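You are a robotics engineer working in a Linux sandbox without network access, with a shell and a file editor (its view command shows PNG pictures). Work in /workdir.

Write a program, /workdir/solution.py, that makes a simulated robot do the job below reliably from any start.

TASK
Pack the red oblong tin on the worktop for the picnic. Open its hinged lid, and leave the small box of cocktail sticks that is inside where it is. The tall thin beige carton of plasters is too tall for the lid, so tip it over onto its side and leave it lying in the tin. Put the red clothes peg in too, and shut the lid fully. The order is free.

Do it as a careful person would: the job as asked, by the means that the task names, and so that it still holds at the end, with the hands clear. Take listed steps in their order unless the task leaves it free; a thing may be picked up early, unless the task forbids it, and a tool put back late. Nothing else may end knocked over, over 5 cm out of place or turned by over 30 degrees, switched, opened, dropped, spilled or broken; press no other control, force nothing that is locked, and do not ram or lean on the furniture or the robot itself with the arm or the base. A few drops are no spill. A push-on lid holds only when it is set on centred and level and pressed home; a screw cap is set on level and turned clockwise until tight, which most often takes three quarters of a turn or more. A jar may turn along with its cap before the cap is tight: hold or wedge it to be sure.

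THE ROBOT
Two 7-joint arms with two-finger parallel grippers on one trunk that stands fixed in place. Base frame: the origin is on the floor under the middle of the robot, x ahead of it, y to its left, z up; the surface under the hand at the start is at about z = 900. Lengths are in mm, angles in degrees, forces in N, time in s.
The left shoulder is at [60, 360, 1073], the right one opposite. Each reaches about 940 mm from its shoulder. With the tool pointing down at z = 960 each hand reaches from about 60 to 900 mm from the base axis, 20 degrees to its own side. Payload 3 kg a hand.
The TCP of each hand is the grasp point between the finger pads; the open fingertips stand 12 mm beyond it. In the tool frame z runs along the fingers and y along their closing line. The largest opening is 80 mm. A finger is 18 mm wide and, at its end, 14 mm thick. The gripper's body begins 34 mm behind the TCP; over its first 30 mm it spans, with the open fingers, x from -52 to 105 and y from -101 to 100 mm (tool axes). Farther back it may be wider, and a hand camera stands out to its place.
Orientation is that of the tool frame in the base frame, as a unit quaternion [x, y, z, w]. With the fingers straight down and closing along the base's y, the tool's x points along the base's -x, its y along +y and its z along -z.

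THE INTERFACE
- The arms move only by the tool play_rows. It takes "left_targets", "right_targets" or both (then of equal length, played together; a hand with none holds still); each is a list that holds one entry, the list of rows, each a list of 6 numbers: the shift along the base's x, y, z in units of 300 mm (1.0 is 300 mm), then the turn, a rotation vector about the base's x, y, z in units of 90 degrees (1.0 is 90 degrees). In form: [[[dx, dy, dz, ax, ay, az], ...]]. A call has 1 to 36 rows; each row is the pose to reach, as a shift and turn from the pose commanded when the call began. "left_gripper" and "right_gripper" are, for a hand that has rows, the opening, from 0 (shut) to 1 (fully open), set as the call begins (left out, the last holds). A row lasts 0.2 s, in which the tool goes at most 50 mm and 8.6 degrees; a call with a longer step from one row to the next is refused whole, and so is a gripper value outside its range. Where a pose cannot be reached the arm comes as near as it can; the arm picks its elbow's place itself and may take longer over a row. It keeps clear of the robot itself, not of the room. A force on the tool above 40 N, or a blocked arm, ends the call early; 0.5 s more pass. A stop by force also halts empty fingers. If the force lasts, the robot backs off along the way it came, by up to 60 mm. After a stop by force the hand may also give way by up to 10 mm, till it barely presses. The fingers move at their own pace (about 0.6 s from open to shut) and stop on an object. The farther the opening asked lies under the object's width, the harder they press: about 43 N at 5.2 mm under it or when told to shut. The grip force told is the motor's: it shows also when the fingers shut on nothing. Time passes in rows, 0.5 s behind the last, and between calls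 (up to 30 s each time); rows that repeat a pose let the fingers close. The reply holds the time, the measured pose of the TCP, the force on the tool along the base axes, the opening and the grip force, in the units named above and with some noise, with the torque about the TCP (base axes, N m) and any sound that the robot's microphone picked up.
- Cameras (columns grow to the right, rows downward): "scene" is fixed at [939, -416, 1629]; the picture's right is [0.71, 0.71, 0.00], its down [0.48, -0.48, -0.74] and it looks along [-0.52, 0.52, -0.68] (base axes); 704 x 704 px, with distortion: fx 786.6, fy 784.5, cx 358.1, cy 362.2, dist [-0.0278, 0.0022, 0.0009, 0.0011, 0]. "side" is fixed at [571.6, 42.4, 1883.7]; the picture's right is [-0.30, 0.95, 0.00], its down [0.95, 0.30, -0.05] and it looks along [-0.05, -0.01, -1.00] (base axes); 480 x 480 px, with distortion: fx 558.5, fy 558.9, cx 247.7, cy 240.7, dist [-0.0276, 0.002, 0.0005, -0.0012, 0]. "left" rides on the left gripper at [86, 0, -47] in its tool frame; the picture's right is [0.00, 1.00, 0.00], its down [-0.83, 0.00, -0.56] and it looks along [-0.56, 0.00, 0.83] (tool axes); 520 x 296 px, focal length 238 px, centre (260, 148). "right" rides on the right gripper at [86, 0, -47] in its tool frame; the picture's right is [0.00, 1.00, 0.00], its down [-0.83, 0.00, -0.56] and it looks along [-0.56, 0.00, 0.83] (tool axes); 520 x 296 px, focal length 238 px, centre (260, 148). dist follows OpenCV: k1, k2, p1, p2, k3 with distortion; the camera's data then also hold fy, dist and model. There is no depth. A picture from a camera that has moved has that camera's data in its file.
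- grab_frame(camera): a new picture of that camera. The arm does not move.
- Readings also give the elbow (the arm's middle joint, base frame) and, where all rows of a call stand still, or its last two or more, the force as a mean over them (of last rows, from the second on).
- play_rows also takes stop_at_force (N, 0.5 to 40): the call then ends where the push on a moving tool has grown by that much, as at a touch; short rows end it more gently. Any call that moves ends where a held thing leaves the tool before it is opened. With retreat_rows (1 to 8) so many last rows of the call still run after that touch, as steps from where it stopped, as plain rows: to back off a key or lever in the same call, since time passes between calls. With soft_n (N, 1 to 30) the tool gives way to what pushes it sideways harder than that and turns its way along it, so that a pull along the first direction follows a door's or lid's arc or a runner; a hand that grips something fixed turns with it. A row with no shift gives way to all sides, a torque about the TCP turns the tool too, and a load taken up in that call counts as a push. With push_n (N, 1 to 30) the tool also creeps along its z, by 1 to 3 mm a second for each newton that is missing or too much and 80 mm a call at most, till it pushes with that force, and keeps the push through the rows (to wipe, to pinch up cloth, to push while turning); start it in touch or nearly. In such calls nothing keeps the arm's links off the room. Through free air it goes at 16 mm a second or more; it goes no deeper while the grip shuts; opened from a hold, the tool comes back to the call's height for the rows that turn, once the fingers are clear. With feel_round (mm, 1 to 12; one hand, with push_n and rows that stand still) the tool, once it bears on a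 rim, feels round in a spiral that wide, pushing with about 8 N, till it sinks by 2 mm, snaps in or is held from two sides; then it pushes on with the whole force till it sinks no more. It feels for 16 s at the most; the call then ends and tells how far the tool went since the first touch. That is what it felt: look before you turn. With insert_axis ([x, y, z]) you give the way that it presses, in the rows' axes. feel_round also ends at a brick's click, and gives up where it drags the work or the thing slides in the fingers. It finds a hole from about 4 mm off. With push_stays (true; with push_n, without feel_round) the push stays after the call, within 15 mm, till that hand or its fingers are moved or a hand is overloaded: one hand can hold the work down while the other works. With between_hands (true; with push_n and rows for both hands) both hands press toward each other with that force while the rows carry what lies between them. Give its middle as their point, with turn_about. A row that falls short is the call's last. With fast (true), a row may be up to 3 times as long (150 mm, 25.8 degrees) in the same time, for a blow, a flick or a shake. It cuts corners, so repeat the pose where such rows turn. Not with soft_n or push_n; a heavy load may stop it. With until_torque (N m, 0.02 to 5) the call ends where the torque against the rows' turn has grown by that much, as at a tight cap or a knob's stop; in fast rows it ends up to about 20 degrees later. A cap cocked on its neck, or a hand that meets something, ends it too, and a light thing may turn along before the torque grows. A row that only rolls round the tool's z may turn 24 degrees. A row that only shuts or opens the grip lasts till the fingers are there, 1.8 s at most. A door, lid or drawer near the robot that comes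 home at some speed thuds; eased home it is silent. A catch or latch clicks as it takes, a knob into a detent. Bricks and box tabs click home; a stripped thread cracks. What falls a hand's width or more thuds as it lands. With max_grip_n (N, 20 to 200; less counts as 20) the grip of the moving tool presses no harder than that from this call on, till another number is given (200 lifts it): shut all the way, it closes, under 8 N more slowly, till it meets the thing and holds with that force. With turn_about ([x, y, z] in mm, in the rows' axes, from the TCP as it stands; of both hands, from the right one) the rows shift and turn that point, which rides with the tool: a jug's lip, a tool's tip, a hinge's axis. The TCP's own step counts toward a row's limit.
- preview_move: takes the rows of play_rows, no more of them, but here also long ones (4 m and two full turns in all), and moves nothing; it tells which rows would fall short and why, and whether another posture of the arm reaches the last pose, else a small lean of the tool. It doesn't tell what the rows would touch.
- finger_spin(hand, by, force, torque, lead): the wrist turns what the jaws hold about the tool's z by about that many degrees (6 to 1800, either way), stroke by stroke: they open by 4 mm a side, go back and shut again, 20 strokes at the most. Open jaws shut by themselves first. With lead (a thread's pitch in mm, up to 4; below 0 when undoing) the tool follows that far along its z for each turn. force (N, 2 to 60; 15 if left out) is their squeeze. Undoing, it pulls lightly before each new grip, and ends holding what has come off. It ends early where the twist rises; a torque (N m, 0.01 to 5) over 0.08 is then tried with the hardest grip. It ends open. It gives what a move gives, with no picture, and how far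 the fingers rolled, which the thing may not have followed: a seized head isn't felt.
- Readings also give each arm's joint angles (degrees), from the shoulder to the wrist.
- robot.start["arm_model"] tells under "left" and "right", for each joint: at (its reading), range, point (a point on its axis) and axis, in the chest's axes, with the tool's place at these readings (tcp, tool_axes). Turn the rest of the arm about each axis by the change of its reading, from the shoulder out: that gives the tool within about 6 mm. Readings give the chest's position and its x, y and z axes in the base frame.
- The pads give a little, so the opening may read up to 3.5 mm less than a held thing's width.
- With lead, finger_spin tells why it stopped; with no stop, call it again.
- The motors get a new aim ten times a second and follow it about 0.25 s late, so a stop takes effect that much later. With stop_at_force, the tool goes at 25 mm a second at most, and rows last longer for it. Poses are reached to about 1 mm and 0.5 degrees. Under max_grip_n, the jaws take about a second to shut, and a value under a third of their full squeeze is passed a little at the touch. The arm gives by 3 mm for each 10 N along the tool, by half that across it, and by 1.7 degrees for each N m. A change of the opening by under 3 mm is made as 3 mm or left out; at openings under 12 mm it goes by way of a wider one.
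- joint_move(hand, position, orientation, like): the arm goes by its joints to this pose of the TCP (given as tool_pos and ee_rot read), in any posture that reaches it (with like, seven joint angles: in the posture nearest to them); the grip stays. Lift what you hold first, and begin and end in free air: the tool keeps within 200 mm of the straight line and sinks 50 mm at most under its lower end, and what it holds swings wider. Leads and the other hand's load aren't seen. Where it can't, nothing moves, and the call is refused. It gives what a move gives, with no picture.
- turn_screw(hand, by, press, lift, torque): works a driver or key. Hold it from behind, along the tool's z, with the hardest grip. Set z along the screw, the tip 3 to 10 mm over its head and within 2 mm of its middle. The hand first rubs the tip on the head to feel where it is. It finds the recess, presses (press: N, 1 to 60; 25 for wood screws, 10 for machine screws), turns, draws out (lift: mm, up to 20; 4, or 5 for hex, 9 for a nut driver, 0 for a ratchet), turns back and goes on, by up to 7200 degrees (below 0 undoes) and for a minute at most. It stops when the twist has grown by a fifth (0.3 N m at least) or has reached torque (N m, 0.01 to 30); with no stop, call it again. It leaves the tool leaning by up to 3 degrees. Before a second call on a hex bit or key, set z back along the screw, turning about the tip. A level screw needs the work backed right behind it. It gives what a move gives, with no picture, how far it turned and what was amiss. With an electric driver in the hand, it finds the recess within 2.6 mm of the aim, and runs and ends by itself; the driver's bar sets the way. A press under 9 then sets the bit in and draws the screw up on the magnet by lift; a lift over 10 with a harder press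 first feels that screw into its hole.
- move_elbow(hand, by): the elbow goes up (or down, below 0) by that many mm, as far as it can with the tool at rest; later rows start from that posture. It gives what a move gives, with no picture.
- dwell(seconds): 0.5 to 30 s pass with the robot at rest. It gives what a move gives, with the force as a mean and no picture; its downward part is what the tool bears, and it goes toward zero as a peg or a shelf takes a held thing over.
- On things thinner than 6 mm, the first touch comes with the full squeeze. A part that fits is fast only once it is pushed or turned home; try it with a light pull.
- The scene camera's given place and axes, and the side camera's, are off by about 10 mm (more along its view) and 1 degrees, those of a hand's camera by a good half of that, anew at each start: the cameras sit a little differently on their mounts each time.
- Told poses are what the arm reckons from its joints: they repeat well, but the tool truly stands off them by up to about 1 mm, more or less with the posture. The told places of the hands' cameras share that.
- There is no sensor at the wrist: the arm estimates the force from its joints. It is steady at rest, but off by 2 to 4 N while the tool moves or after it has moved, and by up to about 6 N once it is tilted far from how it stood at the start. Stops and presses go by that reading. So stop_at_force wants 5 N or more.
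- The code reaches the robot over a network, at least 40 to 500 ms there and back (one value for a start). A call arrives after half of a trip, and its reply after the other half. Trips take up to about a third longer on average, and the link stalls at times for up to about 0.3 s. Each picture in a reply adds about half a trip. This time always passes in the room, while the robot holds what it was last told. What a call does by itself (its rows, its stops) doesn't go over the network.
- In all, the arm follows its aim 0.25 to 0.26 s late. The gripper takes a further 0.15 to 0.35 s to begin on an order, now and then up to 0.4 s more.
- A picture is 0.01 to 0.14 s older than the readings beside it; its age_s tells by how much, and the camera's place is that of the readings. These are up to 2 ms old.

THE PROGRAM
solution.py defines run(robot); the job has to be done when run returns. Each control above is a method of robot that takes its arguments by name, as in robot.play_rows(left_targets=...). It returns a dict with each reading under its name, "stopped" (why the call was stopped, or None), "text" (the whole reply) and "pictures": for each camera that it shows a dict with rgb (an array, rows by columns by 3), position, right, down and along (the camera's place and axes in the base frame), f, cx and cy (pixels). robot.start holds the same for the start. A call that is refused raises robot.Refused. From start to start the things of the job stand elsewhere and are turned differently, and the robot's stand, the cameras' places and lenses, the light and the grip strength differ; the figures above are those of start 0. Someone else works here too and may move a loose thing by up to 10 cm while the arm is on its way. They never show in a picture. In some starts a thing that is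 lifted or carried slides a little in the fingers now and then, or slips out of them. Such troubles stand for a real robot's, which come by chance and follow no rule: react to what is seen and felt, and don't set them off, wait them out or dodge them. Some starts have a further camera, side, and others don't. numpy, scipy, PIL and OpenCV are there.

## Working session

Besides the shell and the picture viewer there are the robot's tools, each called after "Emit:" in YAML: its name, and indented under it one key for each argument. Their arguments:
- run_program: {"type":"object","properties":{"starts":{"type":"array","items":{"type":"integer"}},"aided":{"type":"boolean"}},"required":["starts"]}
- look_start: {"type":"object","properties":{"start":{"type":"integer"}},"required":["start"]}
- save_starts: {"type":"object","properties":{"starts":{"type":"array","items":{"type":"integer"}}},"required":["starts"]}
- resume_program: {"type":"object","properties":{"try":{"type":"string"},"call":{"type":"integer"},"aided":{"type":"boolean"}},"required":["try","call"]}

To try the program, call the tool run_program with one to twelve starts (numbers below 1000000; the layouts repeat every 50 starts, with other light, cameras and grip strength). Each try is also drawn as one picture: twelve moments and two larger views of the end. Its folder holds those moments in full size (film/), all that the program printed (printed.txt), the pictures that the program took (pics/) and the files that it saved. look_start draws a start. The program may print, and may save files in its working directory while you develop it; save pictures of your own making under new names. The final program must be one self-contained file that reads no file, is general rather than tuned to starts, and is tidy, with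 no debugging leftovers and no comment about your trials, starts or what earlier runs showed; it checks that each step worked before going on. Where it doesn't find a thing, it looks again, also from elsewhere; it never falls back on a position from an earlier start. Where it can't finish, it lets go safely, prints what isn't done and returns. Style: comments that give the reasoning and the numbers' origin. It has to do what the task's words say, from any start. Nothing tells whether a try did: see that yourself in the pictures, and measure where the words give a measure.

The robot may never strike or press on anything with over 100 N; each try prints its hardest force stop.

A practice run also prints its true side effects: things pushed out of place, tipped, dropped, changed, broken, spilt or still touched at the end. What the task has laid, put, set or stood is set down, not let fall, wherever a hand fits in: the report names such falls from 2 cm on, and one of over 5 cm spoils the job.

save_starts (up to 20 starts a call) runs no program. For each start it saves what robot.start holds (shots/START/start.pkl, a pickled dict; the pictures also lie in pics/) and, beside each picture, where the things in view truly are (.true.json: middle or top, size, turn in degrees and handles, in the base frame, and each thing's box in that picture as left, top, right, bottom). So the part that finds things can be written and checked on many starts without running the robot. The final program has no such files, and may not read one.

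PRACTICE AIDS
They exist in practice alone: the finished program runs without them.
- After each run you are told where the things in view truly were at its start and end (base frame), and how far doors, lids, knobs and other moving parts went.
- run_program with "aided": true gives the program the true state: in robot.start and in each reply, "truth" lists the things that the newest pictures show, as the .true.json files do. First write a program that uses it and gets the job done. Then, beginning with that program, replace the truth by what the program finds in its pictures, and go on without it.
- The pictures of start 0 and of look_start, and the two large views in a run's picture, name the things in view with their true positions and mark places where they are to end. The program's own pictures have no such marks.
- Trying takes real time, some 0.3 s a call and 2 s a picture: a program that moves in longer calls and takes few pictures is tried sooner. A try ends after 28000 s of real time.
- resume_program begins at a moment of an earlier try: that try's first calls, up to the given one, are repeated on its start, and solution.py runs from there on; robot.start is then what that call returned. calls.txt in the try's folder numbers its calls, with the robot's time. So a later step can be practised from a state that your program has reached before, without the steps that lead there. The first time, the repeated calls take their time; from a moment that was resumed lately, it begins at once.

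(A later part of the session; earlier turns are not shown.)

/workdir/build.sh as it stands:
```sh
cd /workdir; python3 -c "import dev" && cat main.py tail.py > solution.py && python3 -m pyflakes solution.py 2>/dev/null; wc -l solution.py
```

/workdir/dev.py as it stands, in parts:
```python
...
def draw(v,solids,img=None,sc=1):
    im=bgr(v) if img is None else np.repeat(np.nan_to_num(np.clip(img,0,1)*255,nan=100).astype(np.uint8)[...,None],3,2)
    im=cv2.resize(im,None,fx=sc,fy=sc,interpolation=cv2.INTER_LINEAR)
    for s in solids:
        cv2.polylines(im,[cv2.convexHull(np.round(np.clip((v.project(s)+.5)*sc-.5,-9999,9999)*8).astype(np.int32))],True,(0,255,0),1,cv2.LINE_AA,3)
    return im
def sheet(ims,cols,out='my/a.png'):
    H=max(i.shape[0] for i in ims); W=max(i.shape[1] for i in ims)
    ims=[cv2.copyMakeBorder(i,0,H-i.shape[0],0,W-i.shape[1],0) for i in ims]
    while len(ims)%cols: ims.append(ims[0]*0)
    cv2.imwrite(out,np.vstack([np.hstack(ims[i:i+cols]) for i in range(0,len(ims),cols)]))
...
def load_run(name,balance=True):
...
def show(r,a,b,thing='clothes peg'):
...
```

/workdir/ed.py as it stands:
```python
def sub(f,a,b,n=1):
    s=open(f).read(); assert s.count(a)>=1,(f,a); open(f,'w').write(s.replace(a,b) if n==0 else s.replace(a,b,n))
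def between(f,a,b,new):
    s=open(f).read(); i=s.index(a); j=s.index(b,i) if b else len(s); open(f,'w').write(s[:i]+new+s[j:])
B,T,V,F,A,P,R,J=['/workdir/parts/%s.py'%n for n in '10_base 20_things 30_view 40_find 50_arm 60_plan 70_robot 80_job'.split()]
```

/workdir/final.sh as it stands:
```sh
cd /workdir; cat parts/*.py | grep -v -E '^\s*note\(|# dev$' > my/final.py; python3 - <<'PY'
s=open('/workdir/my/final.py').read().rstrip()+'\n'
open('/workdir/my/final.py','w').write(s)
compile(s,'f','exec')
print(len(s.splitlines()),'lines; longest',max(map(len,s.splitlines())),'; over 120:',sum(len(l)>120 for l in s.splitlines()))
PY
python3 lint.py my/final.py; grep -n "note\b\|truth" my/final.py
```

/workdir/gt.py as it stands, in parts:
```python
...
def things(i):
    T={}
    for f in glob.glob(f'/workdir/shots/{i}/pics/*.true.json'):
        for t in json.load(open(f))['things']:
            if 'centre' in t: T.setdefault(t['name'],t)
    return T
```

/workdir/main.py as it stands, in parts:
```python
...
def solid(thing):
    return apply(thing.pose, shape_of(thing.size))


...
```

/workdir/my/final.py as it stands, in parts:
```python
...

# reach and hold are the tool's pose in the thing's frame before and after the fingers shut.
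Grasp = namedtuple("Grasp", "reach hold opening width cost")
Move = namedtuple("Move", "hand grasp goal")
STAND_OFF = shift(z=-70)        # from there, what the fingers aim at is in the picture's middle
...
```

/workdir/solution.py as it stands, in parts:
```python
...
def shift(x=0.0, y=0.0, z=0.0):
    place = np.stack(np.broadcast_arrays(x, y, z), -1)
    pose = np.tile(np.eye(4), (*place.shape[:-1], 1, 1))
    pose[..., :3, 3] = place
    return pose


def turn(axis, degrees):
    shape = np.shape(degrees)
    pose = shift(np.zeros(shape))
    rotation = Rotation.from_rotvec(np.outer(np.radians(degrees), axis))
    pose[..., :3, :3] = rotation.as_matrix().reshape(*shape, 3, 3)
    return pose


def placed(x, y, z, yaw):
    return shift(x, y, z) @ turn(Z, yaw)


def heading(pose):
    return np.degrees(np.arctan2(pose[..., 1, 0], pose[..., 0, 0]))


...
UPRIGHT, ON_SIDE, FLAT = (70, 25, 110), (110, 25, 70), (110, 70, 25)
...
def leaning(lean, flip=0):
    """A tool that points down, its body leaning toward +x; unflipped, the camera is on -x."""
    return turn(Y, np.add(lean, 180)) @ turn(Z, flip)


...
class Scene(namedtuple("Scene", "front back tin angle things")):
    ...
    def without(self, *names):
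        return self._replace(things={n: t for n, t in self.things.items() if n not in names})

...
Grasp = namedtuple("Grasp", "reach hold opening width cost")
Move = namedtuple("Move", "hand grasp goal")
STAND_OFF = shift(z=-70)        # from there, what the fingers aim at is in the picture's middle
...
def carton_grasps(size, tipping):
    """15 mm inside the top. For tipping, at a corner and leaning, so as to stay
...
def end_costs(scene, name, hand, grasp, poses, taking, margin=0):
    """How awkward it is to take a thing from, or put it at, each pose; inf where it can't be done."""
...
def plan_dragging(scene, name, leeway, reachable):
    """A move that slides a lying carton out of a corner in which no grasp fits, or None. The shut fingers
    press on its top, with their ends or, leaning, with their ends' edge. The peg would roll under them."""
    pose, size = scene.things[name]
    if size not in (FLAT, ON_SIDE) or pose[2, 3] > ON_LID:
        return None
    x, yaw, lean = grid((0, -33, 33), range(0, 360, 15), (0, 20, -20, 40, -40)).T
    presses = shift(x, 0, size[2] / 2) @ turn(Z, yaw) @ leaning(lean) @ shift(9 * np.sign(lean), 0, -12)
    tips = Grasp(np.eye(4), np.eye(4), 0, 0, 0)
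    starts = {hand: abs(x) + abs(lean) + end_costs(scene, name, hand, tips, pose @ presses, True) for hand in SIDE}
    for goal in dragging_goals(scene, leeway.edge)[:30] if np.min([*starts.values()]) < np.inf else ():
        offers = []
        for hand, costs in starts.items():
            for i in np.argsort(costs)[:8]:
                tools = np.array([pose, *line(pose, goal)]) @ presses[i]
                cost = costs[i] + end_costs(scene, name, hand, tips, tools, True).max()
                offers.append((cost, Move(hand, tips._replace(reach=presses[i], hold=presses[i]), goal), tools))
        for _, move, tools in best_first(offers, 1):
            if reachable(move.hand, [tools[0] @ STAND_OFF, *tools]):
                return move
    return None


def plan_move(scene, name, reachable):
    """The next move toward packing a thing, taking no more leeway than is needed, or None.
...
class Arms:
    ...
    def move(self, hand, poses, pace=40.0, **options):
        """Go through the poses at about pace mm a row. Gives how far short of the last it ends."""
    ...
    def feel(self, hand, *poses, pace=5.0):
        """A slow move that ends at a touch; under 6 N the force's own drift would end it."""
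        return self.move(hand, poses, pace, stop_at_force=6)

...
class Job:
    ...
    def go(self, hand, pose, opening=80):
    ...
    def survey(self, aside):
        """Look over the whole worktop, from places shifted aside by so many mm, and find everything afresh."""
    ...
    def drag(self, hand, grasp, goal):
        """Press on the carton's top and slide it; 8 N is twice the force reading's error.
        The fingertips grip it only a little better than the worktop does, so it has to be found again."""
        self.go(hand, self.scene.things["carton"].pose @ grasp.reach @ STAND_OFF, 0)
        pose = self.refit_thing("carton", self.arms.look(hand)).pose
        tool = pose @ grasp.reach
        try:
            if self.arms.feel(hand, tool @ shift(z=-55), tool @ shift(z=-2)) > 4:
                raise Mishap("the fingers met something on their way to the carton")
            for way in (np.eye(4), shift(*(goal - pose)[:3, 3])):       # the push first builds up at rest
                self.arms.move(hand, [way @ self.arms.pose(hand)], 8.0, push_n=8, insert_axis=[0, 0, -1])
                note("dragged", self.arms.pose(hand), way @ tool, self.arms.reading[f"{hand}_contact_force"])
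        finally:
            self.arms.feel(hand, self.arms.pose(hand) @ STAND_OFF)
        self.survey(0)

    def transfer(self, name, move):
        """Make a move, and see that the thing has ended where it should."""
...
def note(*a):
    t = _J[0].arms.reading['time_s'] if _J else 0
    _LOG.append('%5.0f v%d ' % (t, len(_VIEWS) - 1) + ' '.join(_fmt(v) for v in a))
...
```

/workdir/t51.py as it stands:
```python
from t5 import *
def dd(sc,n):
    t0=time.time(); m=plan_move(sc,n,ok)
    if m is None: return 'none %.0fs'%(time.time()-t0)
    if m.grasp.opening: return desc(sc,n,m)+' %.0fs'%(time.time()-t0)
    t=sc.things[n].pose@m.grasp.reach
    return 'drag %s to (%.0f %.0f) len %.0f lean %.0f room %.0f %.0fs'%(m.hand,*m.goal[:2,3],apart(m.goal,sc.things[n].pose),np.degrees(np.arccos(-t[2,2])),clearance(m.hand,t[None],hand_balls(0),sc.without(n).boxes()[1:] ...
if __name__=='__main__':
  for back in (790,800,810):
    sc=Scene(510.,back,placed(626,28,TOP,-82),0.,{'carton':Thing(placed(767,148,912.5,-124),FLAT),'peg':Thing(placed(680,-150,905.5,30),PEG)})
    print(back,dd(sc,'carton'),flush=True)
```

```bash
cd /workdir; cat > e64.py <<'E'
from ed import *
sub(J,'''        finally:
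            self.arms.feel(hand, self.arms.pose(hand) @ STAND_OFF)
        self.survey(0)''','''        finally:
            self.arms.move(hand, [self.arms.pose(hand) @ STAND_OFF], 10)
        self.survey(0)''')
E
python3 e64.py; cat > tail_drag3.py <<'E'

_work0 = Job.work
def _work(self):
    self.survey(0)
    pose, size = self.scene.things["carton"]
    gs = [g for g in carton_grasps(UPRIGHT, False) if g.width == 70]
    g = min(gs, key=lambda g: end_costs(self.scene, "carton", "left", g, pose[None], True)[0])
    self.transfer("carton", Move("left", g, shift(-20, -40) @ pose))
    self.transfer("carton", plan_move(self.scene, "carton", self.reachable))
    pose, size = self.scene.things["carton"]
    best = None
    for g in carton_grasps(ON_SIDE, False):
        for yaw in (3, 183):
            goal = placed(700, 262, 935, yaw)
            c = g.cost + end_costs(self.scene, "carton", "left", g, pose[None], True)[0] + end_costs(self.scene, "carton", "left", g, goal[None], False)[0]
            if best is None or c < best[0]: best = c, g, goal
    self.transfer("carton", Move("left", *best[1:]))
    pose, size = self.scene.things["carton"]
    # shove it beside the tin with the side of the shut fingers
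    A = self.arms
    a = placed(700, 262 + 50, 925, 90) @ leaning(0)
    self.go("left", a @ STAND_OFF, 0); A.feel("left", a); A.feel("left", shift(y=-82) @ a); A.move("left", [shift(y=-60) @ a, shift(y=-60, z=150) @ a], 20)
    self.scene = self.scene.without("carton"); self.survey(0)
    pose, size = self.scene.things["carton"]
    press = shift(z=size[2] / 2) @ turn(Z, 90) @ leaning(0)
    self.drag("left", Grasp(press, press, 0, 0, 0), placed(600, 176, pose[2, 3], heading(pose)))
    note("NOW THE JOB")
    _work0(self)
Job.work = _work
E
sh build.sh; cat tail_drag3.py >> solution.py
```

```text
1638 solution.py
```

Emit:
run_program:
  starts: [12]
  aided: true

```text
start 12: the program ran to its end; ended at 123 s after 54 calls; force stops 0; side effects: none; picture: runs/035_start12/film.png
truly, at the start (base frame, mm): crackers tin lid middle [575.0, 58.0, 985.0], turned to -0.0 degrees (shut 0.0, open 105.0); fabric plasters box middle [677.0, 399.0, 955.0], turned -92.0 degrees; clothes peg middle [581.0, -122.0, 905.0], turned 142.0 degrees; crackers tin middle [576.0, 58.0, 940.0], turned -86.0 degrees; clothes peg jaw middle [587.0, -115.0, 905.0], turned to -0.0 degrees (shut 0.0, open 17.0)
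truly, at the end (base frame, mm): crackers tin lid middle [575.0, 58.0, 985.0], turned to -0.0 degrees (shut 0.0, open 105.0); fabric plasters box middle [652.0, 303.0, 955.0], turned -98.0 degrees; clothes peg middle [581.0, -122.0, 905.0], turned 142.0 degrees; crackers tin middle [576.0, 58.0, 940.0], turned -86.0 degrees; milk jug middle [840.0, 302.0, 955.0], turned 130.0 degrees; teaspoon middle [850.0, 400.0, 904.0], turned 10.0 degrees; yellow mug middle [826.0, 508.0, 948.0], turned 150.0 degrees; orange half middle [860.0, 110.0, 929.0], turned 0.0 degrees; fruit board middle [860.0, 70.0, 905.0], turned 0.0 degrees; baking drawer middle [710.0, 549.0, 770.0], slid to 0.0 (shut 0.0, open 380.0); orange half middle [860.0, 30.0, 929.0], turned 0.0 degrees; linen top drawer middle [710.0, 49.0, 770.0], slid to 0.0 (shut 0.0, open 380.0); coffee mill middle [1050.0, 230.0, 996.0], turned -90.0 degrees
truly, parts that move: crackers tin lid turns from 0 (shut) to 105 (open) degrees: -0 at the start, -0 to -0 on the way, -0 at the end; clothes peg jaw turns from 0 (shut) to 17 (open) degrees: -0 at the start, -0 to -0 on the way, -0 at the end; linen top drawer slides from 0 (shut) to 380 (open) mm: 0 at the start, 0 to 0 on the way, 0 at the end; coffee mill drawer slides from 0 (shut) to 75 (open) mm: -0 at the start, -0 to -0 on the way, -0 at the end; egg boiler switch turns from 0 (shut) to 30 (open) degrees: -0 at the start, -0 to -0 on the way, -0 at the end; baking drawer slides from 0 (shut) to 380 (open) mm: 0 at the start, 0 to 0 on the way, 0 at the end; milk frother button slides from 0 (shut) to 3 (open) mm: -0 at the start, -0 to -0 on the way, -0 at the end
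CRASH ^^
  File "solution.py", line 1386, in carry
    self.follow(hand, legs[:2], 25)
    ~~~~~~~~~~~^^^^^^^^^^^^^^^^^^^^
  File "solution.py", line 1201, in follow
    raise Mishap(f"the {hand} hand met something or lost what it held")
<run_path>.Mishap: the left hand met something or lost what it held
```

```bash
cd /workdir; grep -v shows runs/035_start12/log.txt | head -22 | cut -c1-200; python3 -c "
from dev import *
show('035_start12',38,54,'fabric plasters box')"
```

```text
   37 v7 tin (575.2 57.8 900.0|-176.7 p-0.0) 0.00 0.60
   37 v7 carton (676.3 398.8 955.0|87.5 p-0.0)h110 0.64
   37 v7 peg (583.3 -117.6 905.5|142.1 p-0.0)h11 0.71
   37 v7 lettering [None 0.03]
   37 v7 move carton left (656.3 358.8 955.0|87.5 p-0.0) 30 (656.3 358.8 995.0|177.5 p0.0)
   76 v8 carton (676.3 399.0 955.0|87.5 p-0.0)h110 0.71 (676.3 399.0 955.0|87.5 p-0.0)h110 0.71
   84 v9 width 68.60 70
   86 v10 width 68.60 70
   90 v11 width 68.60 70
   92 v11 put short 0.83 None
   98 v12 carton (655.8 358.8 955.0|87.5 p-0.0)h110 0.68 (655.8 358.8 955.0|87.5 p-0.0)h110 0.68
   98 v12 move carton left (666.0 240.0 935.0|61.1 p90.0) 0.00 (666.0 280.0 955.0|90.0 p45.0)
  106 v13 carton (656.0 359.5 955.0|87.5 p-0.0)h110 0.65 (656.0 359.5 955.0|87.5 p-0.0)h110 0.65
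  115 v14 width 24.30 25
  117 v15 width 24.30 25
  118 v15 call 53 STOP {}
  122 v15 Traceback (most recent call last):
  File "solution.py", line 1632, in run
    _run(spy)
    ~~~~^^^^^
  File "solution.py", line 1586, in run
    job.work()
035_start12
  38 l 8 max_ 1.0 t 94.3 [656.3, 359.1, 994.8] F [-0.4, 1.2, 1.3] w 79.6  
  39 l 15 stop t 98.3 [656.1, 359.0, 1065.2] F [0.0, -0.1, -1.2] w 79.6  
  40 look v12 [([656.0, 359.0, 955.0], -92.0, 0)]
  42 l 1 t 101.3 [655.9, 359.1, 1074.6] F [0.1, 1.9, -1.3] w 79.6  
  43 l 15 0.75 t 105.0 [653.4, 288.6, 1075.8] F [-2.6, 1.4, -5.9] w 59.9  
  44 l 1 0.75 t 105.9 [652.4, 289.4, 1044.4] F [-1.7, 0.9, -4.9] w 59.9  
  45 look v13 [([656.0, 359.0, 955.0], -92.0, 0)]
  46 l 14 stop t 109.7 [655.7, 338.1, 996.4] F [-2.0, 0.2, -3.8] w 59.9  
  47 l 3 stop t 111.0 [654.8, 339.2, 995.4] F [-1.0, 0.8, -4.4] w 59.9  
  48 l 8 max_ 0.0 t 115.1 [654.9, 339.1, 995.4] F [-1.0, 1.0, -4.3] w 24.3  
  49 look v14 [([656.0, 359.0, 955.0], -93.0, 0)]
  50 l 4 stop t 116.8 [654.6, 339.4, 1014.7] F [-1.9, 1.0, -7.3] w 24.3  
  51 look v15 [([655.0, 359.0, 974.0], -93.0, 0)]
  52 l 2 t 118.2 [654.9, 339.3, 1040.3] F [-1.9, 0.2, -7.4] w 24.3  
  53 l 20 t 120.3 [658.6, 318.5, 1040.0] F [-0.2, 2.0, -2.5] w 19.2 row 8 (left hand): the held thing left the tool;  
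  54 l 8 max_ 0.0 t 122.5 [658.6, 318.7, 1040.0] F [-0.2, 2.2, -2.1] w 0.0  
```

```bash
cd /workdir; cat > tail_drag3.py <<'E'

_work0 = Job.work
def _stage(self):
    while self.scene.things["carton"].size != ON_SIDE:
        self.transfer("carton", plan_move(self.scene, "carton", self.reachable))
    pose, size = self.scene.things["carton"]
    best = None
    for g in carton_grasps(ON_SIDE, False):
        for yaw in (3, 183):
            goal = placed(700, 262, 935, yaw)
            c = g.cost + end_costs(self.scene, "carton", "left", g, pose[None], True)[0] + end_costs(self.scene, "carton", "left", g, goal[None], False)[0]
            if best is None or c < best[0]: best = c, g, goal
    self.transfer("carton", Move("left", *best[1:]))
def _work(self):
    for _ in range(4):
        try:
            self.survey(0); _stage(self); break
        except Mishap as m: note("MISHAP", m)
    A = self.arms
    a = placed(700, 262 + 50, 925, 90) @ leaning(0)
    self.go("left", a @ STAND_OFF, 0); A.feel("left", a); A.feel("left", shift(y=-85) @ a); A.move("left", [shift(y=-60) @ a, shift(y=-60, z=150) @ a], 20)
    self.scene = self.scene.without("carton"); self.survey(0)
    pose, size = self.scene.things["carton"]
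    press = shift(z=size[2] / 2) @ turn(Z, 90) @ leaning(0)
    self.drag("left", Grasp(press, press, 0, 0, 0), placed(595, 174, pose[2, 3], heading(pose)))
    note("NOW THE JOB")
    _work0(self)
Job.work = _work
E
sh build.sh; cat tail_drag3.py >> solution.py
```

```text
1638 solution.py
```

Emit:
run_program:
  starts: [12]
  aided: true

```text
start 12: the program ran to its end; ended at 239 s after 95 calls; force stops 0; side effects: none; picture: runs/036_start12/film.png
truly, at the start (base frame, mm): crackers tin lid middle [575.0, 58.0, 985.0], turned to -0.0 degrees (shut 0.0, open 105.0); fabric plasters box middle [677.0, 399.0, 955.0], turned -92.0 degrees; clothes peg middle [581.0, -122.0, 905.0], turned 142.0 degrees; crackers tin middle [576.0, 58.0, 940.0], turned -86.0 degrees; clothes peg jaw middle [587.0, -115.0, 905.0], turned to -0.0 degrees (shut 0.0, open 17.0)
truly, at the end (base frame, mm): crackers tin lid middle [575.0, 58.0, 985.0], turned to -0.0 degrees (shut 0.0, open 105.0); fabric plasters box middle [700.0, 207.0, 935.0], turned -90.0 degrees; clothes peg middle [581.0, -122.0, 905.0], turned 142.0 degrees; crackers tin middle [576.0, 58.0, 940.0], turned -86.0 degrees; milk jug middle [840.0, 302.0, 955.0], turned 130.0 degrees; orange half middle [860.0, 110.0, 929.0], turned 0.0 degrees; fruit board middle [860.0, 70.0, 905.0], turned 0.0 degrees; orange half middle [860.0, 30.0, 929.0], turned 0.0 degrees; teaspoon middle [850.0, 400.0, 904.0], turned 10.0 degrees; linen top drawer middle [710.0, 49.0, 770.0], slid to 0.0 (shut 0.0, open 380.0); yellow mug middle [826.0, 508.0, 948.0], turned 150.0 degrees; coffee mill middle [1050.0, 230.0, 996.0], turned -90.0 degrees; clothes peg jaw middle [587.0, -115.0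, 905.0], turned to -0.0 degrees (shut 0.0, open 17.0); juice glass middle [840.0, -120.0, 945.0], turned 0.0 degrees; baking drawer middle [710.0, 549.0, 770.0], slid to 0.0 (shut 0.0, open 380.0)
truly, parts that move: crackers tin lid turns from 0 (shut) to 105 (open) degrees: -0 at the start, -0 to -0 on the way, -0 at the end; clothes peg jaw turns from 0 (shut) to 17 (open) degrees: -0 at the start, -0 to -0 on the way, -0 at the end; linen top drawer slides from 0 (shut) to 380 (open) mm: 0 at the start, 0 to 0 on the way, 0 at the end; coffee mill drawer slides from 0 (shut) to 75 (open) mm: -0 at the start, -0 to -0 on the way, -0 at the end; egg boiler switch turns from 0 (shut) to 30 (open) degrees: -0 at the start, -0 to -0 on the way, -0 at the end; baking drawer slides from 0 (shut) to 380 (open) mm: 0 at the start, 0 to 0 on the way, 0 at the end; linen second drawer slides from 0 (shut) to 380 (open) mm: 0 at the start, 0 to 0 on the way, 0 at the end
CRASH  heading(pose)))
    ~~~~~~~~~^^^^^^^^^^^^^^^^^^^^^^^^^^^^^^^^^^^^^^^^^^^^^^^^^^^^^^^^^^^^^^^^^^^^^^^^^^^^^^^^^^^
  File "solution.py", line 1439, in drag
    raise Mishap("the fingers met something on their way to the carton")
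<run_path>.Mishap: the fingers met something on their way to the carton
```

```bash
cd /workdir; grep -v shows runs/036_start12/log.txt | grep -v '^ *[F~^s_]' | tail -16 | cut -c1-200; python3 -c "
from dev import *
show('036_start12',88,95,'fabric plasters box')
V,C=load_run('036_start12'); v=V[-1]
sheet([draw(v,[solid(v.scene.things['carton'])],sc=2)],1)"
```

```text
  124 v15 width 24.30 25
  132 v16 width 24.30 25
  134 v16 put short 1.10 None
  140 v17 carton (699.8 261.5 935.0|-177.0 p-0.0)h70 0.77 (686.5 260.8 935.0|2.6 p-0.0)h70 0.62
  190 v25 tin (575.2 58.0 900.0|-176.6 p-0.0) 0.00 0.60
  190 v25 carton (699.8 207.2 935.0|0.3 p-0.0)h70 0.66
  190 v25 peg (583.5 -117.7 905.5|142.1 p-0.0)h11 0.71
  190 v25 lettering [None 0.03]
  232 v26 carton (700.2 207.5 935.0|0.3 p-0.0)h70 0.59 (700.2 207.5 935.0|0.3 p-0.0)h70 0.59
  232 v26 call 94 STOP {}
  239 v26 Traceback (most recent call last):
    job.work()
    raise Mishap("the fingers met something on their way to the carton")
<run_path>.Mishap: the fingers met something on their way to the carton

  239 v26 cpu 99.08
036_start12
  88 r 20 1.0 t 225.2 [429.2, -488.7, 1247.0] F [0.0, -0.6, 1.1] w 80.0  
  89 r 1 1.0 t 226.1 [420.3, -500.0, 1250.6] F [-0.8, -0.1, 0.1] w 80.0  
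  90 l 20 0.0 t 230.8 [695.2, 212.4, 1077.5] F [0.7, 1.6, -0.6] w 0.0  
  91 l 1 0.0 t 231.7 [699.2, 207.5, 1075.9] F [-0.6, 2.1, -1.3] w 0.0  
  92 l 1 0.0 t 232.5 [698.9, 207.3, 1040.1] F [-0.2, 1.1, -0.8] w 0.0  
  93 look v26 [([700.0, 207.0, 935.0], 90.0, 90)]
  94 l 14 stop t 236.3 [700.6, 207.3, 981.9] F [1.4, 1.4, -0.9] w 0.0 row 13 (left hand): the force on the tool changed 
  95 l 8 t 238.6 [701.1, 207.8, 1051.4] F [-0.4, 2.5, -2.3] w 0.0  
```

View /workdir/my/a.png

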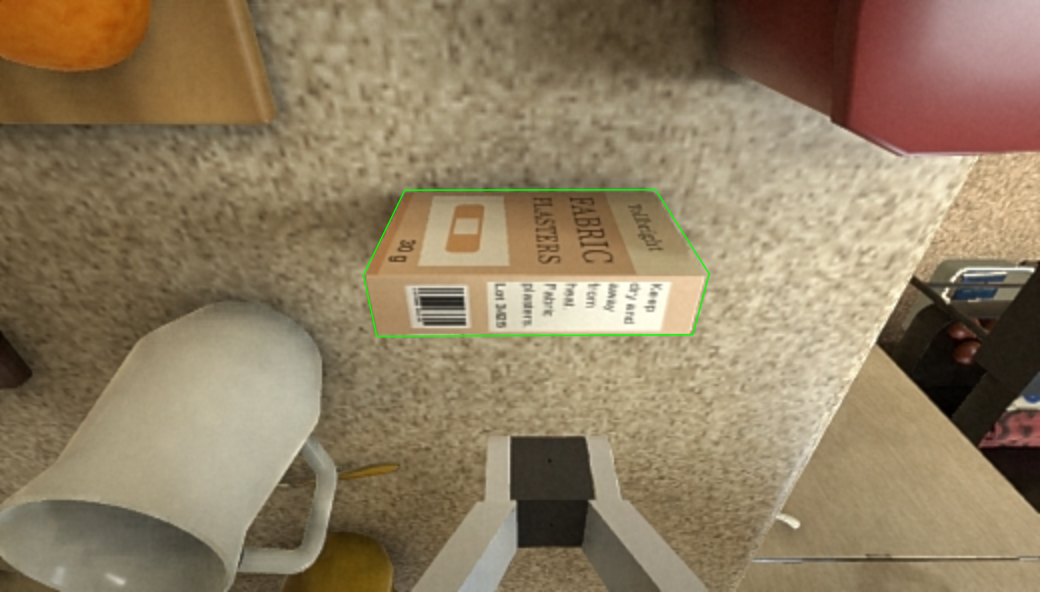

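```bash
cd /workdir; cat > tail_drag4.py <<'E'

_work0 = Job.work
def _work(self):
    self.survey(0)
    pose, size = self.scene.things["carton"]
    press = shift(z=size[2] / 2 + 12) @ turn(Z, 90) @ leaning(0)
    self.drag("left", Grasp(press, press, 0, 0, 0), placed(590, 174, pose[2, 3], heading(pose)))
    note("NOW THE JOB")
    _work0(self)
Job.work = _work
E
sh build.sh; cat tail_drag4.py >> solution.py
```

```text
1638 solution.py
```

Emit:
resume_program:
  try: "036_start12"
  call: 91
  aided: true

```text
start 12: the program ran to its end; ended at 943 s after 276 calls; force stops 1, the hardest at 40 N; side effects: none; picture: runs/037_start12/film.png
truly, at the start (base frame, mm): crackers tin lid middle [575.0, 58.0, 985.0], turned to -0.0 degrees (shut 0.0, open 105.0); fabric plasters box middle [677.0, 399.0, 955.0], turned -92.0 degrees; clothes peg middle [581.0, -122.0, 905.0], turned 142.0 degrees; crackers tin middle [576.0, 58.0, 940.0], turned -86.0 degrees; clothes peg jaw middle [587.0, -115.0, 905.0], turned to -0.0 degrees (shut 0.0, open 17.0)
truly, at the end (base frame, mm): crackers tin lid middle [572.0, 58.0, 985.0], turned to -0.0 degrees (shut 0.0, open 105.0); fabric plasters box middle [569.0, 94.0, 939.0], turned -128.0 degrees; clothes peg middle [548.0, 41.0, 909.0], turned 9.0 degrees; crackers tin middle [573.0, 58.0, 940.0], turned -87.0 degrees
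truly, parts that move: crackers tin lid turns from 0 (shut) to 105 (open) degrees: -0 at the start, -0 to 103.8 on the way, -0 at the end; clothes peg jaw turns from 0 (shut) to 17 (open) degrees: -0 at the start, -0 to -0 on the way, -0 at the end; coffee mill crank turns from 0 (shut) to 360 (open) degrees: 0 at the start, 0 to 0 on the way, 0 at the end; linen top drawer slides from 0 (shut) to 380 (open) mm: 0 at the start, 0 to 0 on the way, 0 at the end; coffee mill drawer slides from 0 (shut) to 75 (open) mm: -0 at the start, -0 to -0 on the way, -0 at the end; egg boiler switch turns from 0 (shut) to 30 (open) degrees: -0 at the start, -0 to -0 on the way, -0 at the end; baking drawer slides from 0 (shut) to 380 (open) mm: 0 at the start, 0 to 0 on the way, 0 at the end; milk frother button slides from 0 (shut) to 3 (open) mm: -0 at the start, -0 to -0 on the way, -0 at the end
Looking again: the left hand met something or lost what it held.
```

```bash
cd /workdir; grep -v -E "shows|lettering|width| tin \(" runs/037_start12/log.txt | cut -c1-170
```

```text
  263 v7 carton (699.5 207.2 935.0|0.0 p-0.0)h70 0.68
  263 v7 peg (583.7 -117.8 905.5|141.7 p-0.0)h11 0.70
  312 v8 carton (700.0 207.5 935.0|-0.5 p-0.0)h70 0.56 (700.0 207.5 935.0|-0.5 p-0.0)h70 0.56
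  317 v8 dragged (700.6 208.4 981.7|-90.5 p0.3) (700.0 207.5 982.0|-90.5 p0.0) [-3.00 1.50 2.90]
  321 v8 dragged (593.1 175.1 981.2|-90.4 p0.2) (590.0 174.0 982.0|-90.5 p0.0) [4.40 3.60 8.10]
  360 v16 carton (593.5 174.0 935.0|0.0 p-0.0)h70 0.59
  360 v16 peg (583.4 -117.8 905.5|141.7 p-0.0)h11 0.70
  360 v16 NOW THE JOB
  428 v24 carton (593.8 174.2 935.0|0.3 p-0.0)h70 0.60
  428 v24 peg (583.7 -118.1 905.5|141.7 p-0.0)h11 0.70
  428 v24 move carton left (681.9 192.2 935.0|0.3 p-0.0) 0 (681.9 192.2 982.0|105.3 p0.0)
  464 v25 carton (594.0 174.2 935.0|0.5 p-0.0)h70 0.59 (577.2 174.0 935.0|1.6 p-0.0)h70 0.45
  468 v25 dragged (594.6 174.4 982.0|105.2 p0.3) (594.0 174.2 982.0|105.5 p0.0) [-0.20 1.70 2.80]
  468 v25 call 78 STOP {'stops so far': '1, the hardest at 40 N'}
  471 v25 dragged (658.5 187.2 981.6|105.3 p0.2) (681.9 192.2 982.0|105.5 p0.0) [-1.30 0.50 4.30]
  509 v33 carton (652.2 186.5 935.0|0.3 p-0.0)h70 0.69
  509 v33 peg (583.7 -117.8 905.5|141.7 p-0.0)h11 0.70
  547 v33 move carton left (668.0 240.0 935.0|45.0 p-0.0) 9.00 (680.7 252.7 955.0|-135.0 p0.0)
  551 v34 carton (653.0 186.2 935.0|-0.3 p-0.0)h70 0.79 (653.0 186.2 935.0|-0.3 p-0.0)h70 0.79
  570 v37 put short 0.45 None
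  576 v38 carton (668.0 241.0 935.0|45.0 p-0.0)h70 0.85 (667.8 241.0 935.0|45.0 p-0.0)h70 0.85
  584 v38 move peg right (668.0 -120.0 905.5|90.0 p-0.0) 8.00 (668.0 -126.0 915.6|-90.0 p20.0)
  589 v39 peg (582.7 -116.8 905.5|142.1 p-0.0)h11 0.61 (582.5 -116.7 905.5|142.1 p-0.0)h11 0.61
  608 v42 put short 0.37 None
  614 v43 peg (668.2 -119.2 905.5|89.6 p-0.0)h11 0.69 (668.2 -122.5 905.5|90.0 p-0.0)h11 0.58
  614 v43 lid right -5.00 0.00
  638 v44 lid short 0.40 27.90 None
  649 v44 lid left -5.00 0.00
  663 v45 push None
  667 v46 inside sticks (576.0 -7.3 916.5|7.7 p-0.0)h25 0.74 (-0.6 65.4 16.5|-175.9 p-0.0)
  675 v46 move peg right (552.5 38.7 928.2|3.6 p33.0) 0 (533.4 37.5 952.1|-176.4 p-7.0)
  680 v47 peg (667.8 -118.5 905.5|90.0 p-0.0)h11 0.65 (667.8 -118.5 905.5|90.0 p-0.0)h11 0.65
  709 v50 put short 1.70 None
  721 v51 inside peg (548.4 36.3 909.5|8.7 p-0.0)h11 0.65 (25.2 19.6 9.5|-174.9 p-0.0)
  721 v51 inside sticks (576.8 -7.3 916.5|6.5 p-0.0)h25 0.79 (-0.4 64.9 16.5|-177.1 p-0.0)
  728 v51 move carton left (570.0 93.4 939.0|-176.4 p-0.0) 0.00 (570.0 93.4 952.0|-176.4 p-0.0)
  733 v52 carton (667.0 240.5 935.0|44.7 p-0.0)h70 0.73 (671.4 244.8 935.0|44.5 p-0.0)h70 0.61
  747 v54 call 198 STOP {'stops so far': '1, the hardest at 40 N'}
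  752 v54 MISHAP the left hand met something or lost what it held
  823 v63 inside carton (605.4 -22.2 916.5|5.1 p-0.0)h25 0.22 (-28.0 82.4 16.5|-178.5 p-0.0)
  823 v63 inside peg (548.3 36.6 909.5|8.7 p-0.0)h11 0.63 (25.2 20.1 9.5|-174.9 p-0.0)
  823 v63 inside sticks (576.8 -6.7 916.5|5.4 p-0.0)h25 0.78 (-0.4 65.2 16.5|-178.2 p-0.0)
  823 v63 carton (595.0 234.2 935.0|81.7 p-0.0)h70 0.74
  842 v63 move carton left (668.0 240.0 935.0|90.0 p-0.0) 0.00 (668.0 240.0 955.0|90.0 p-0.0)
  846 v64 carton (595.3 234.0 935.0|82.0 p-0.0)h70 0.77 (559.0 277.0 935.0|170.1 p-0.0)h70 0.39
  862 v67 put short 0.93 None
  869 v68 carton (667.0 241.2 935.0|90.0 p-0.0)h70 0.85 (667.0 241.2 935.0|90.0 p-0.0)h70 0.85
  869 v68 move carton left (570.0 94.2 939.0|-176.4 p-0.0) 0.00 (570.0 94.2 952.0|-176.4 p-0.0)
  873 v69 carton (667.0 241.2 935.0|90.0 p-0.0)h70 0.85 (667.0 241.2 935.0|90.0 p-0.0)h70 0.85
  900 v72 put short 1.19 None
  910 v73 inside carton (568.2 94.8 939.0|3.1 p-0.0)h70 0.80 (1.9 -36.7 39.0|179.8 p-0.0)
  910 v73 inside peg (547.8 36.4 909.5|8.7 p-0.0)h11 0.62 (25.6 20.4 9.5|-174.6 p-0.0)
  910 v73 inside sticks (576.5 -7.2 916.5|1.9 p-0.0)h25 0.74 (-0.5 65.6 16.5|178.6 p-0.0)
  910 v73 lid left 0.00 0.00
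  930 v74 call 272  {'heard': 'click', 'stops so far': '1, the hardest at 40 N'}
  935 v74 shut short 1.14 None
  935 v74 call 273 STOP {'stops so far': '1, the hardest at 40 N'}
  936 v74 gape 0.90 [-0.70 0.60 -0.90] STOP
  943 v74 cpu 296.53
```

```bash
cd /workdir; cat > e65.py <<'E'
from ed import *
sub(P,'''    """A move that slides a lying carton out of a corner in which no grasp fits, or None. The shut fingers
    press on its top, with their ends or, leaning, with their ends' edge. The peg would roll under them."""''',
'''    """A move that slides a lying carton out of a corner in which no grasp fits, or None. The shut fingers
    lean, and press on its top with their ends' edge; flat, they judder. The peg would roll under them."""''')
sub(P,'(0, 20, -20, 40, -40)).T\n    presses','(10, -10, 20, -20, 40, -40)).T\n    presses')
E
python3 e65.py; sh final.sh; cp my/final.py solution.py; diff my/solution_031.py solution.py; export OMP_NUM_THREADS=1; python3 -c "import dev"; (python3 t53.py a > my/o1.txt 2>&1 & sleep 2; python3 t53.py b > my/o2.txt 2>&1; wait); cat my/o1.txt my/o2.txt; ls runs | sed 's/.*start//' | sort -n | uniq | tr '\n' ' '
```

```text
1574 lines; longest 120 ; over 120: 0
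unused global run
shadows dragging_goals fit
688c688,691
<     return [Grasp(p, p, min(size[1] + 35, 80), size[1], c) for p, c in zip(poses, costs)]
---
>     grasps = [Grasp(p, p, min(size[1] + 35, 80), size[1], c) for p, c in zip(poses, costs)]
>     if size == UPRIGHT and not tipping:     # close along a wall, the fingers have room only at its narrow sides
>         grasps += [Grasp(p, p, 80, size[0], 30) for p in shift(z=z) @ leaning(0, (90, 270))]
>     return grasps
916a920,963
> def dragging_goals(scene, edge):
>     """Places to which the carton can slide straight, and where a plain grasp fits with 12 mm to spare. The
>     nearest come first, and last those for which it goes sideways on its narrow side, as it then falls flat."""
>     pose, size = scene.things["carton"]
>     way, length = grid(np.radians(np.arange(0, 360, 11.25)), np.arange(0, 181, 30)).T
>     x, y = length * np.cos(way), length * np.sin(way)
>     goals = pose @ shift(x, y)
>     costs = np.min([end_costs(scene, "carton", hand, grasp, goals, True, 12)
>                     for hand in SIDE for grasp in carton_grasps(size, False) if not grasp.cost], 0)
>     if costs[0] < np.inf:       # it lies well as it is
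>         return []
>     costs += length + 200 * (size == ON_SIDE) * (abs(y) > 0.4 * length)
>     fit = (costs < np.inf) & (goals[:, 0, 3] > scene.front + edge)
>     ways = pose @ shift(*[np.outer(v[fit], np.linspace(0, 1, 9)) for v in (x, y)])
>     clear = np.ones(len(ways), bool)
>     for box in scene.without("carton").boxes()[1:]:     # it may come no nearer to what it is already close to
>         rooms = room_round(ways, size, [box])
>         clear &= rooms.min(1) > np.minimum(rooms[:, 0] - 0.5, 10)
>     return goals[fit][clear][np.argsort(costs[fit][clear])]
> 
> 
> def plan_dragging(scene, name, leeway, reachable):
>     """A move that slides a lying carton out of a corner in which no grasp fits, or None. The shut fingers
>     lean, and press on its top with their ends' edge; flat, they judder. The peg would roll under them."""
>     pose, size = scene.things[name]
>     if size not in (FLAT, ON_SIDE) or pose[2, 3] > ON_LID:
>         return None
>     x, yaw, lean = grid((0, -33, 33), range(0, 360, 15), (10, -10, 20, -20, 40, -40)).T
>     presses = shift(x, 0, size[2] / 2) @ turn(Z, yaw) @ leaning(lean) @ shift(9 * np.sign(lean), 0, -12)
>     tips = Grasp(np.eye(4), np.eye(4), 0, 0, 0)
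>     starts = {hand: abs(x) + abs(lean) + end_costs(scene, name, hand, tips, pose @ presses, True) for hand in SIDE}
>     for goal in dragging_goals(scene, leeway.edge)[:30] if np.min([*starts.values()]) < np.inf else ():
>         offers = []
>         for hand, costs in starts.items():
>             for i in np.argsort(costs)[:8]:
>                 tools = np.array([pose, *line(pose, goal)]) @ presses[i]
>                 cost = costs[i] + end_costs(scene, name, hand, tips, tools, True).max()
>                 offers.append((cost, Move(hand, tips._replace(reach=presses[i], hold=presses[i]), goal), tools))
>         for _, move, tools in best_first(offers, 1):
>             if reachable(move.hand, [tools[0] @ STAND_OFF, *tools]):
>                 return move
>     return None
> 
> 
918,923c965,973
<     """The next move toward packing a thing, taking no more leeway than is needed, or None."""
<     for leeway, planner in [*itertools.product(LEEWAYS, (plan_packing, plan_setting_out)),
<                             *itertools.product(LEEWAYS, [plan_shifting])]:
<         move = planner(scene._replace(back=scene.back + leeway.deeper), name, leeway, reachable)
<         if move:
<             return move
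---
>     """The next move toward packing a thing, taking no more leeway than is needed, or None.
>     Dragging comes before the grasps that go deepest into the back row's room."""
>     lifting = plan_packing, plan_setting_out
>     for leeways, planners in ((LEEWAYS[:-3], lifting), (LEEWAYS, [plan_dragging]),
>                               (LEEWAYS[-3:], lifting), (LEEWAYS, [plan_shifting])):
>         for leeway, planner in itertools.product(leeways, planners):
>             move = planner(scene._replace(back=scene.back + leeway.deeper), name, leeway, reachable)
>             if move:
>                 return move
1343a1394,1395
>         if name == "peg" and not self.scene.in_tin(goal):
>             tool = shift(z=1.5) @ tool      # fingertips that open in touch with the worktop jolt the arm
1367a1420,1434
>     def drag(self, hand, grasp, goal):
>         """Press on the carton's top and slide it; 8 N is twice the force reading's error.
>         The fingertips grip it only a little better than the worktop does, so it has to be found again."""
>         self.go(hand, self.scene.things["carton"].pose @ grasp.reach @ STAND_OFF, 0)
>         pose = self.refit_thing("carton", self.arms.look(hand)).pose
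>         tool = pose @ grasp.reach
>         try:
>             if self.arms.feel(hand, tool @ shift(z=-55), tool @ shift(z=-2)) > 4:
>                 raise Mishap("the fingers met something on their way to the carton")
>             for way in (np.eye(4), shift(*(goal - pose)[:3, 3])):       # the push first builds up at rest
>                 self.arms.move(hand, [way @ self.arms.pose(hand)], 8.0, push_n=8, insert_axis=[0, 0, -1])
>         finally:
>             self.arms.move(hand, [self.arms.pose(hand) @ STAND_OFF], 10)
>         self.survey(0)
> 
1370a1438,1440
>         if not grasp.opening:
>             self.drag(*move)
>             return
(110, 70, 25) near back
  30           -          -          -          -   9/120/40          - 1s
  45     0/60/10          -    0/90/40   0/120/40   0/120/40    0/90/40 3s
  75     0/30/10    0/60/10    0/60/10    0/90/10    0/90/10    0/60/10 4s
(110, 25, 70) near back
   0           -          -          -          -  38/120/40          - 1s
  15           -          -          -  18/180/10  28/120/10          - 2s
  30           -          -   0/150/10   0/180/10   9/120/10   0/150/10 3s
  60     0/30/10    0/90/10    0/90/10   0/150/10    0/90/10    0/90/10 4s
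(110, 70, 25) near tin 0
   2     0/90/20    0/90/20    0/90/20    0/90/20 5s
  15     0/90/20    0/60/10    0/60/10    0/90/20 4s
  40     0/60/10    0/30/10    0/30/10    0/60/10 3s
(110, 25, 70) near tin 0
   2    0/120/10    0/90/10    0/90/10   0/120/10 5s
  15     0/90/10    0/90/10    0/90/10    0/90/10 4s
  40     0/60/10    0/90/10    0/60/10    0/60/10 4s
(110, 70, 25) near tin 90
   2    0/120/20    0/90/20    0/90/20   0/120/20 4s
  15     0/90/20    0/90/10    0/90/20    0/90/20 4s
  40     0/60/10    0/60/10    0/60/10    0/60/10 4s
(110, 25, 70) near tin 90
   2    0/120/10    0/90/10   0/120/10   0/120/10 4s
  15    0/120/10    0/90/10    0/90/10   0/120/10 4s
  40     0/90/10    0/90/10    0/60/10    0/90/10 4s
0 1 2 3 4 5 6 7 8 9 10 11 12 13 14 16 19 20 21 22 23 30 33 34 35 37 38 39 40 41 42 43 44 45 46 47 48 49 52 56 62 64 65 67 68 69 70 71 74 75 76 77 78 79 81 82 83 84 85 86 112 117 121 127 133 150 151 152 153 154 155 156 157 158 159 160 161 162 163 164 165 166 167 168 169 170 171 172 173 174 175 176 177 178 179 180 181 182 183 184 185 186 187 188 189 200 201 202 203 204 205 206 207 208 209 210 211 212 213 214 215 216 217 218 219 220 221 222 223 224 225 226 227 228 229 230 231 232 233 234 235 236 237 238 239 250 253 256 257 258 260 261 272 279 280 288 
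```

```bash
cd /workdir; cat > e66.py <<'E'
from ed import *
sub(P,'''    fit = (costs < np.inf) & (goals[:, 0, 3] > scene.front + edge)
    ways = pose @ shift(*[np.outer(v[fit], np.linspace(0, 1, 9)) for v in (x, y)])''','''    good = (costs < np.inf) & (goals[:, 0, 3] > scene.front + edge)
    ways = pose @ shift(*[np.outer(v[good], np.linspace(0, 1, 9)) for v in (x, y)])''')
sub(P,'goals[fit][clear][np.argsort(costs[fit][clear])]','goals[good][clear][np.argsort(costs[good][clear])]')
sub(P,'''    lean, and press on its top with their ends' edge; flat, they judder. The peg would roll under them."""''',
'''    lean, so that just one edge of their ends presses on its top. The peg would roll under them."""''')
sub(P,'''# reach and hold are the tool's pose in the thing's frame before and after the fingers shut.
''','''# reach and hold are the tool's pose in the thing's frame before and after the fingers shut.
# With an opening of 0, the fingers press on the thing to drag it.
''')
E
python3 e66.py; sh final.sh; cp my/final.py solution.py; python3 t51.py; cp -r parts my/parts_038; cp solution.py my/solution_038.py
```

```text
1575 lines; longest 120 ; over 120: 0
unused global run
790 drag left to (699 315) len 180 lean 20 room -19 3s
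800 drag left to (699 315) len 180 lean 20 room -18 4s
810 drag left to (699 315) len 180 lean 20 room -8 3s
```

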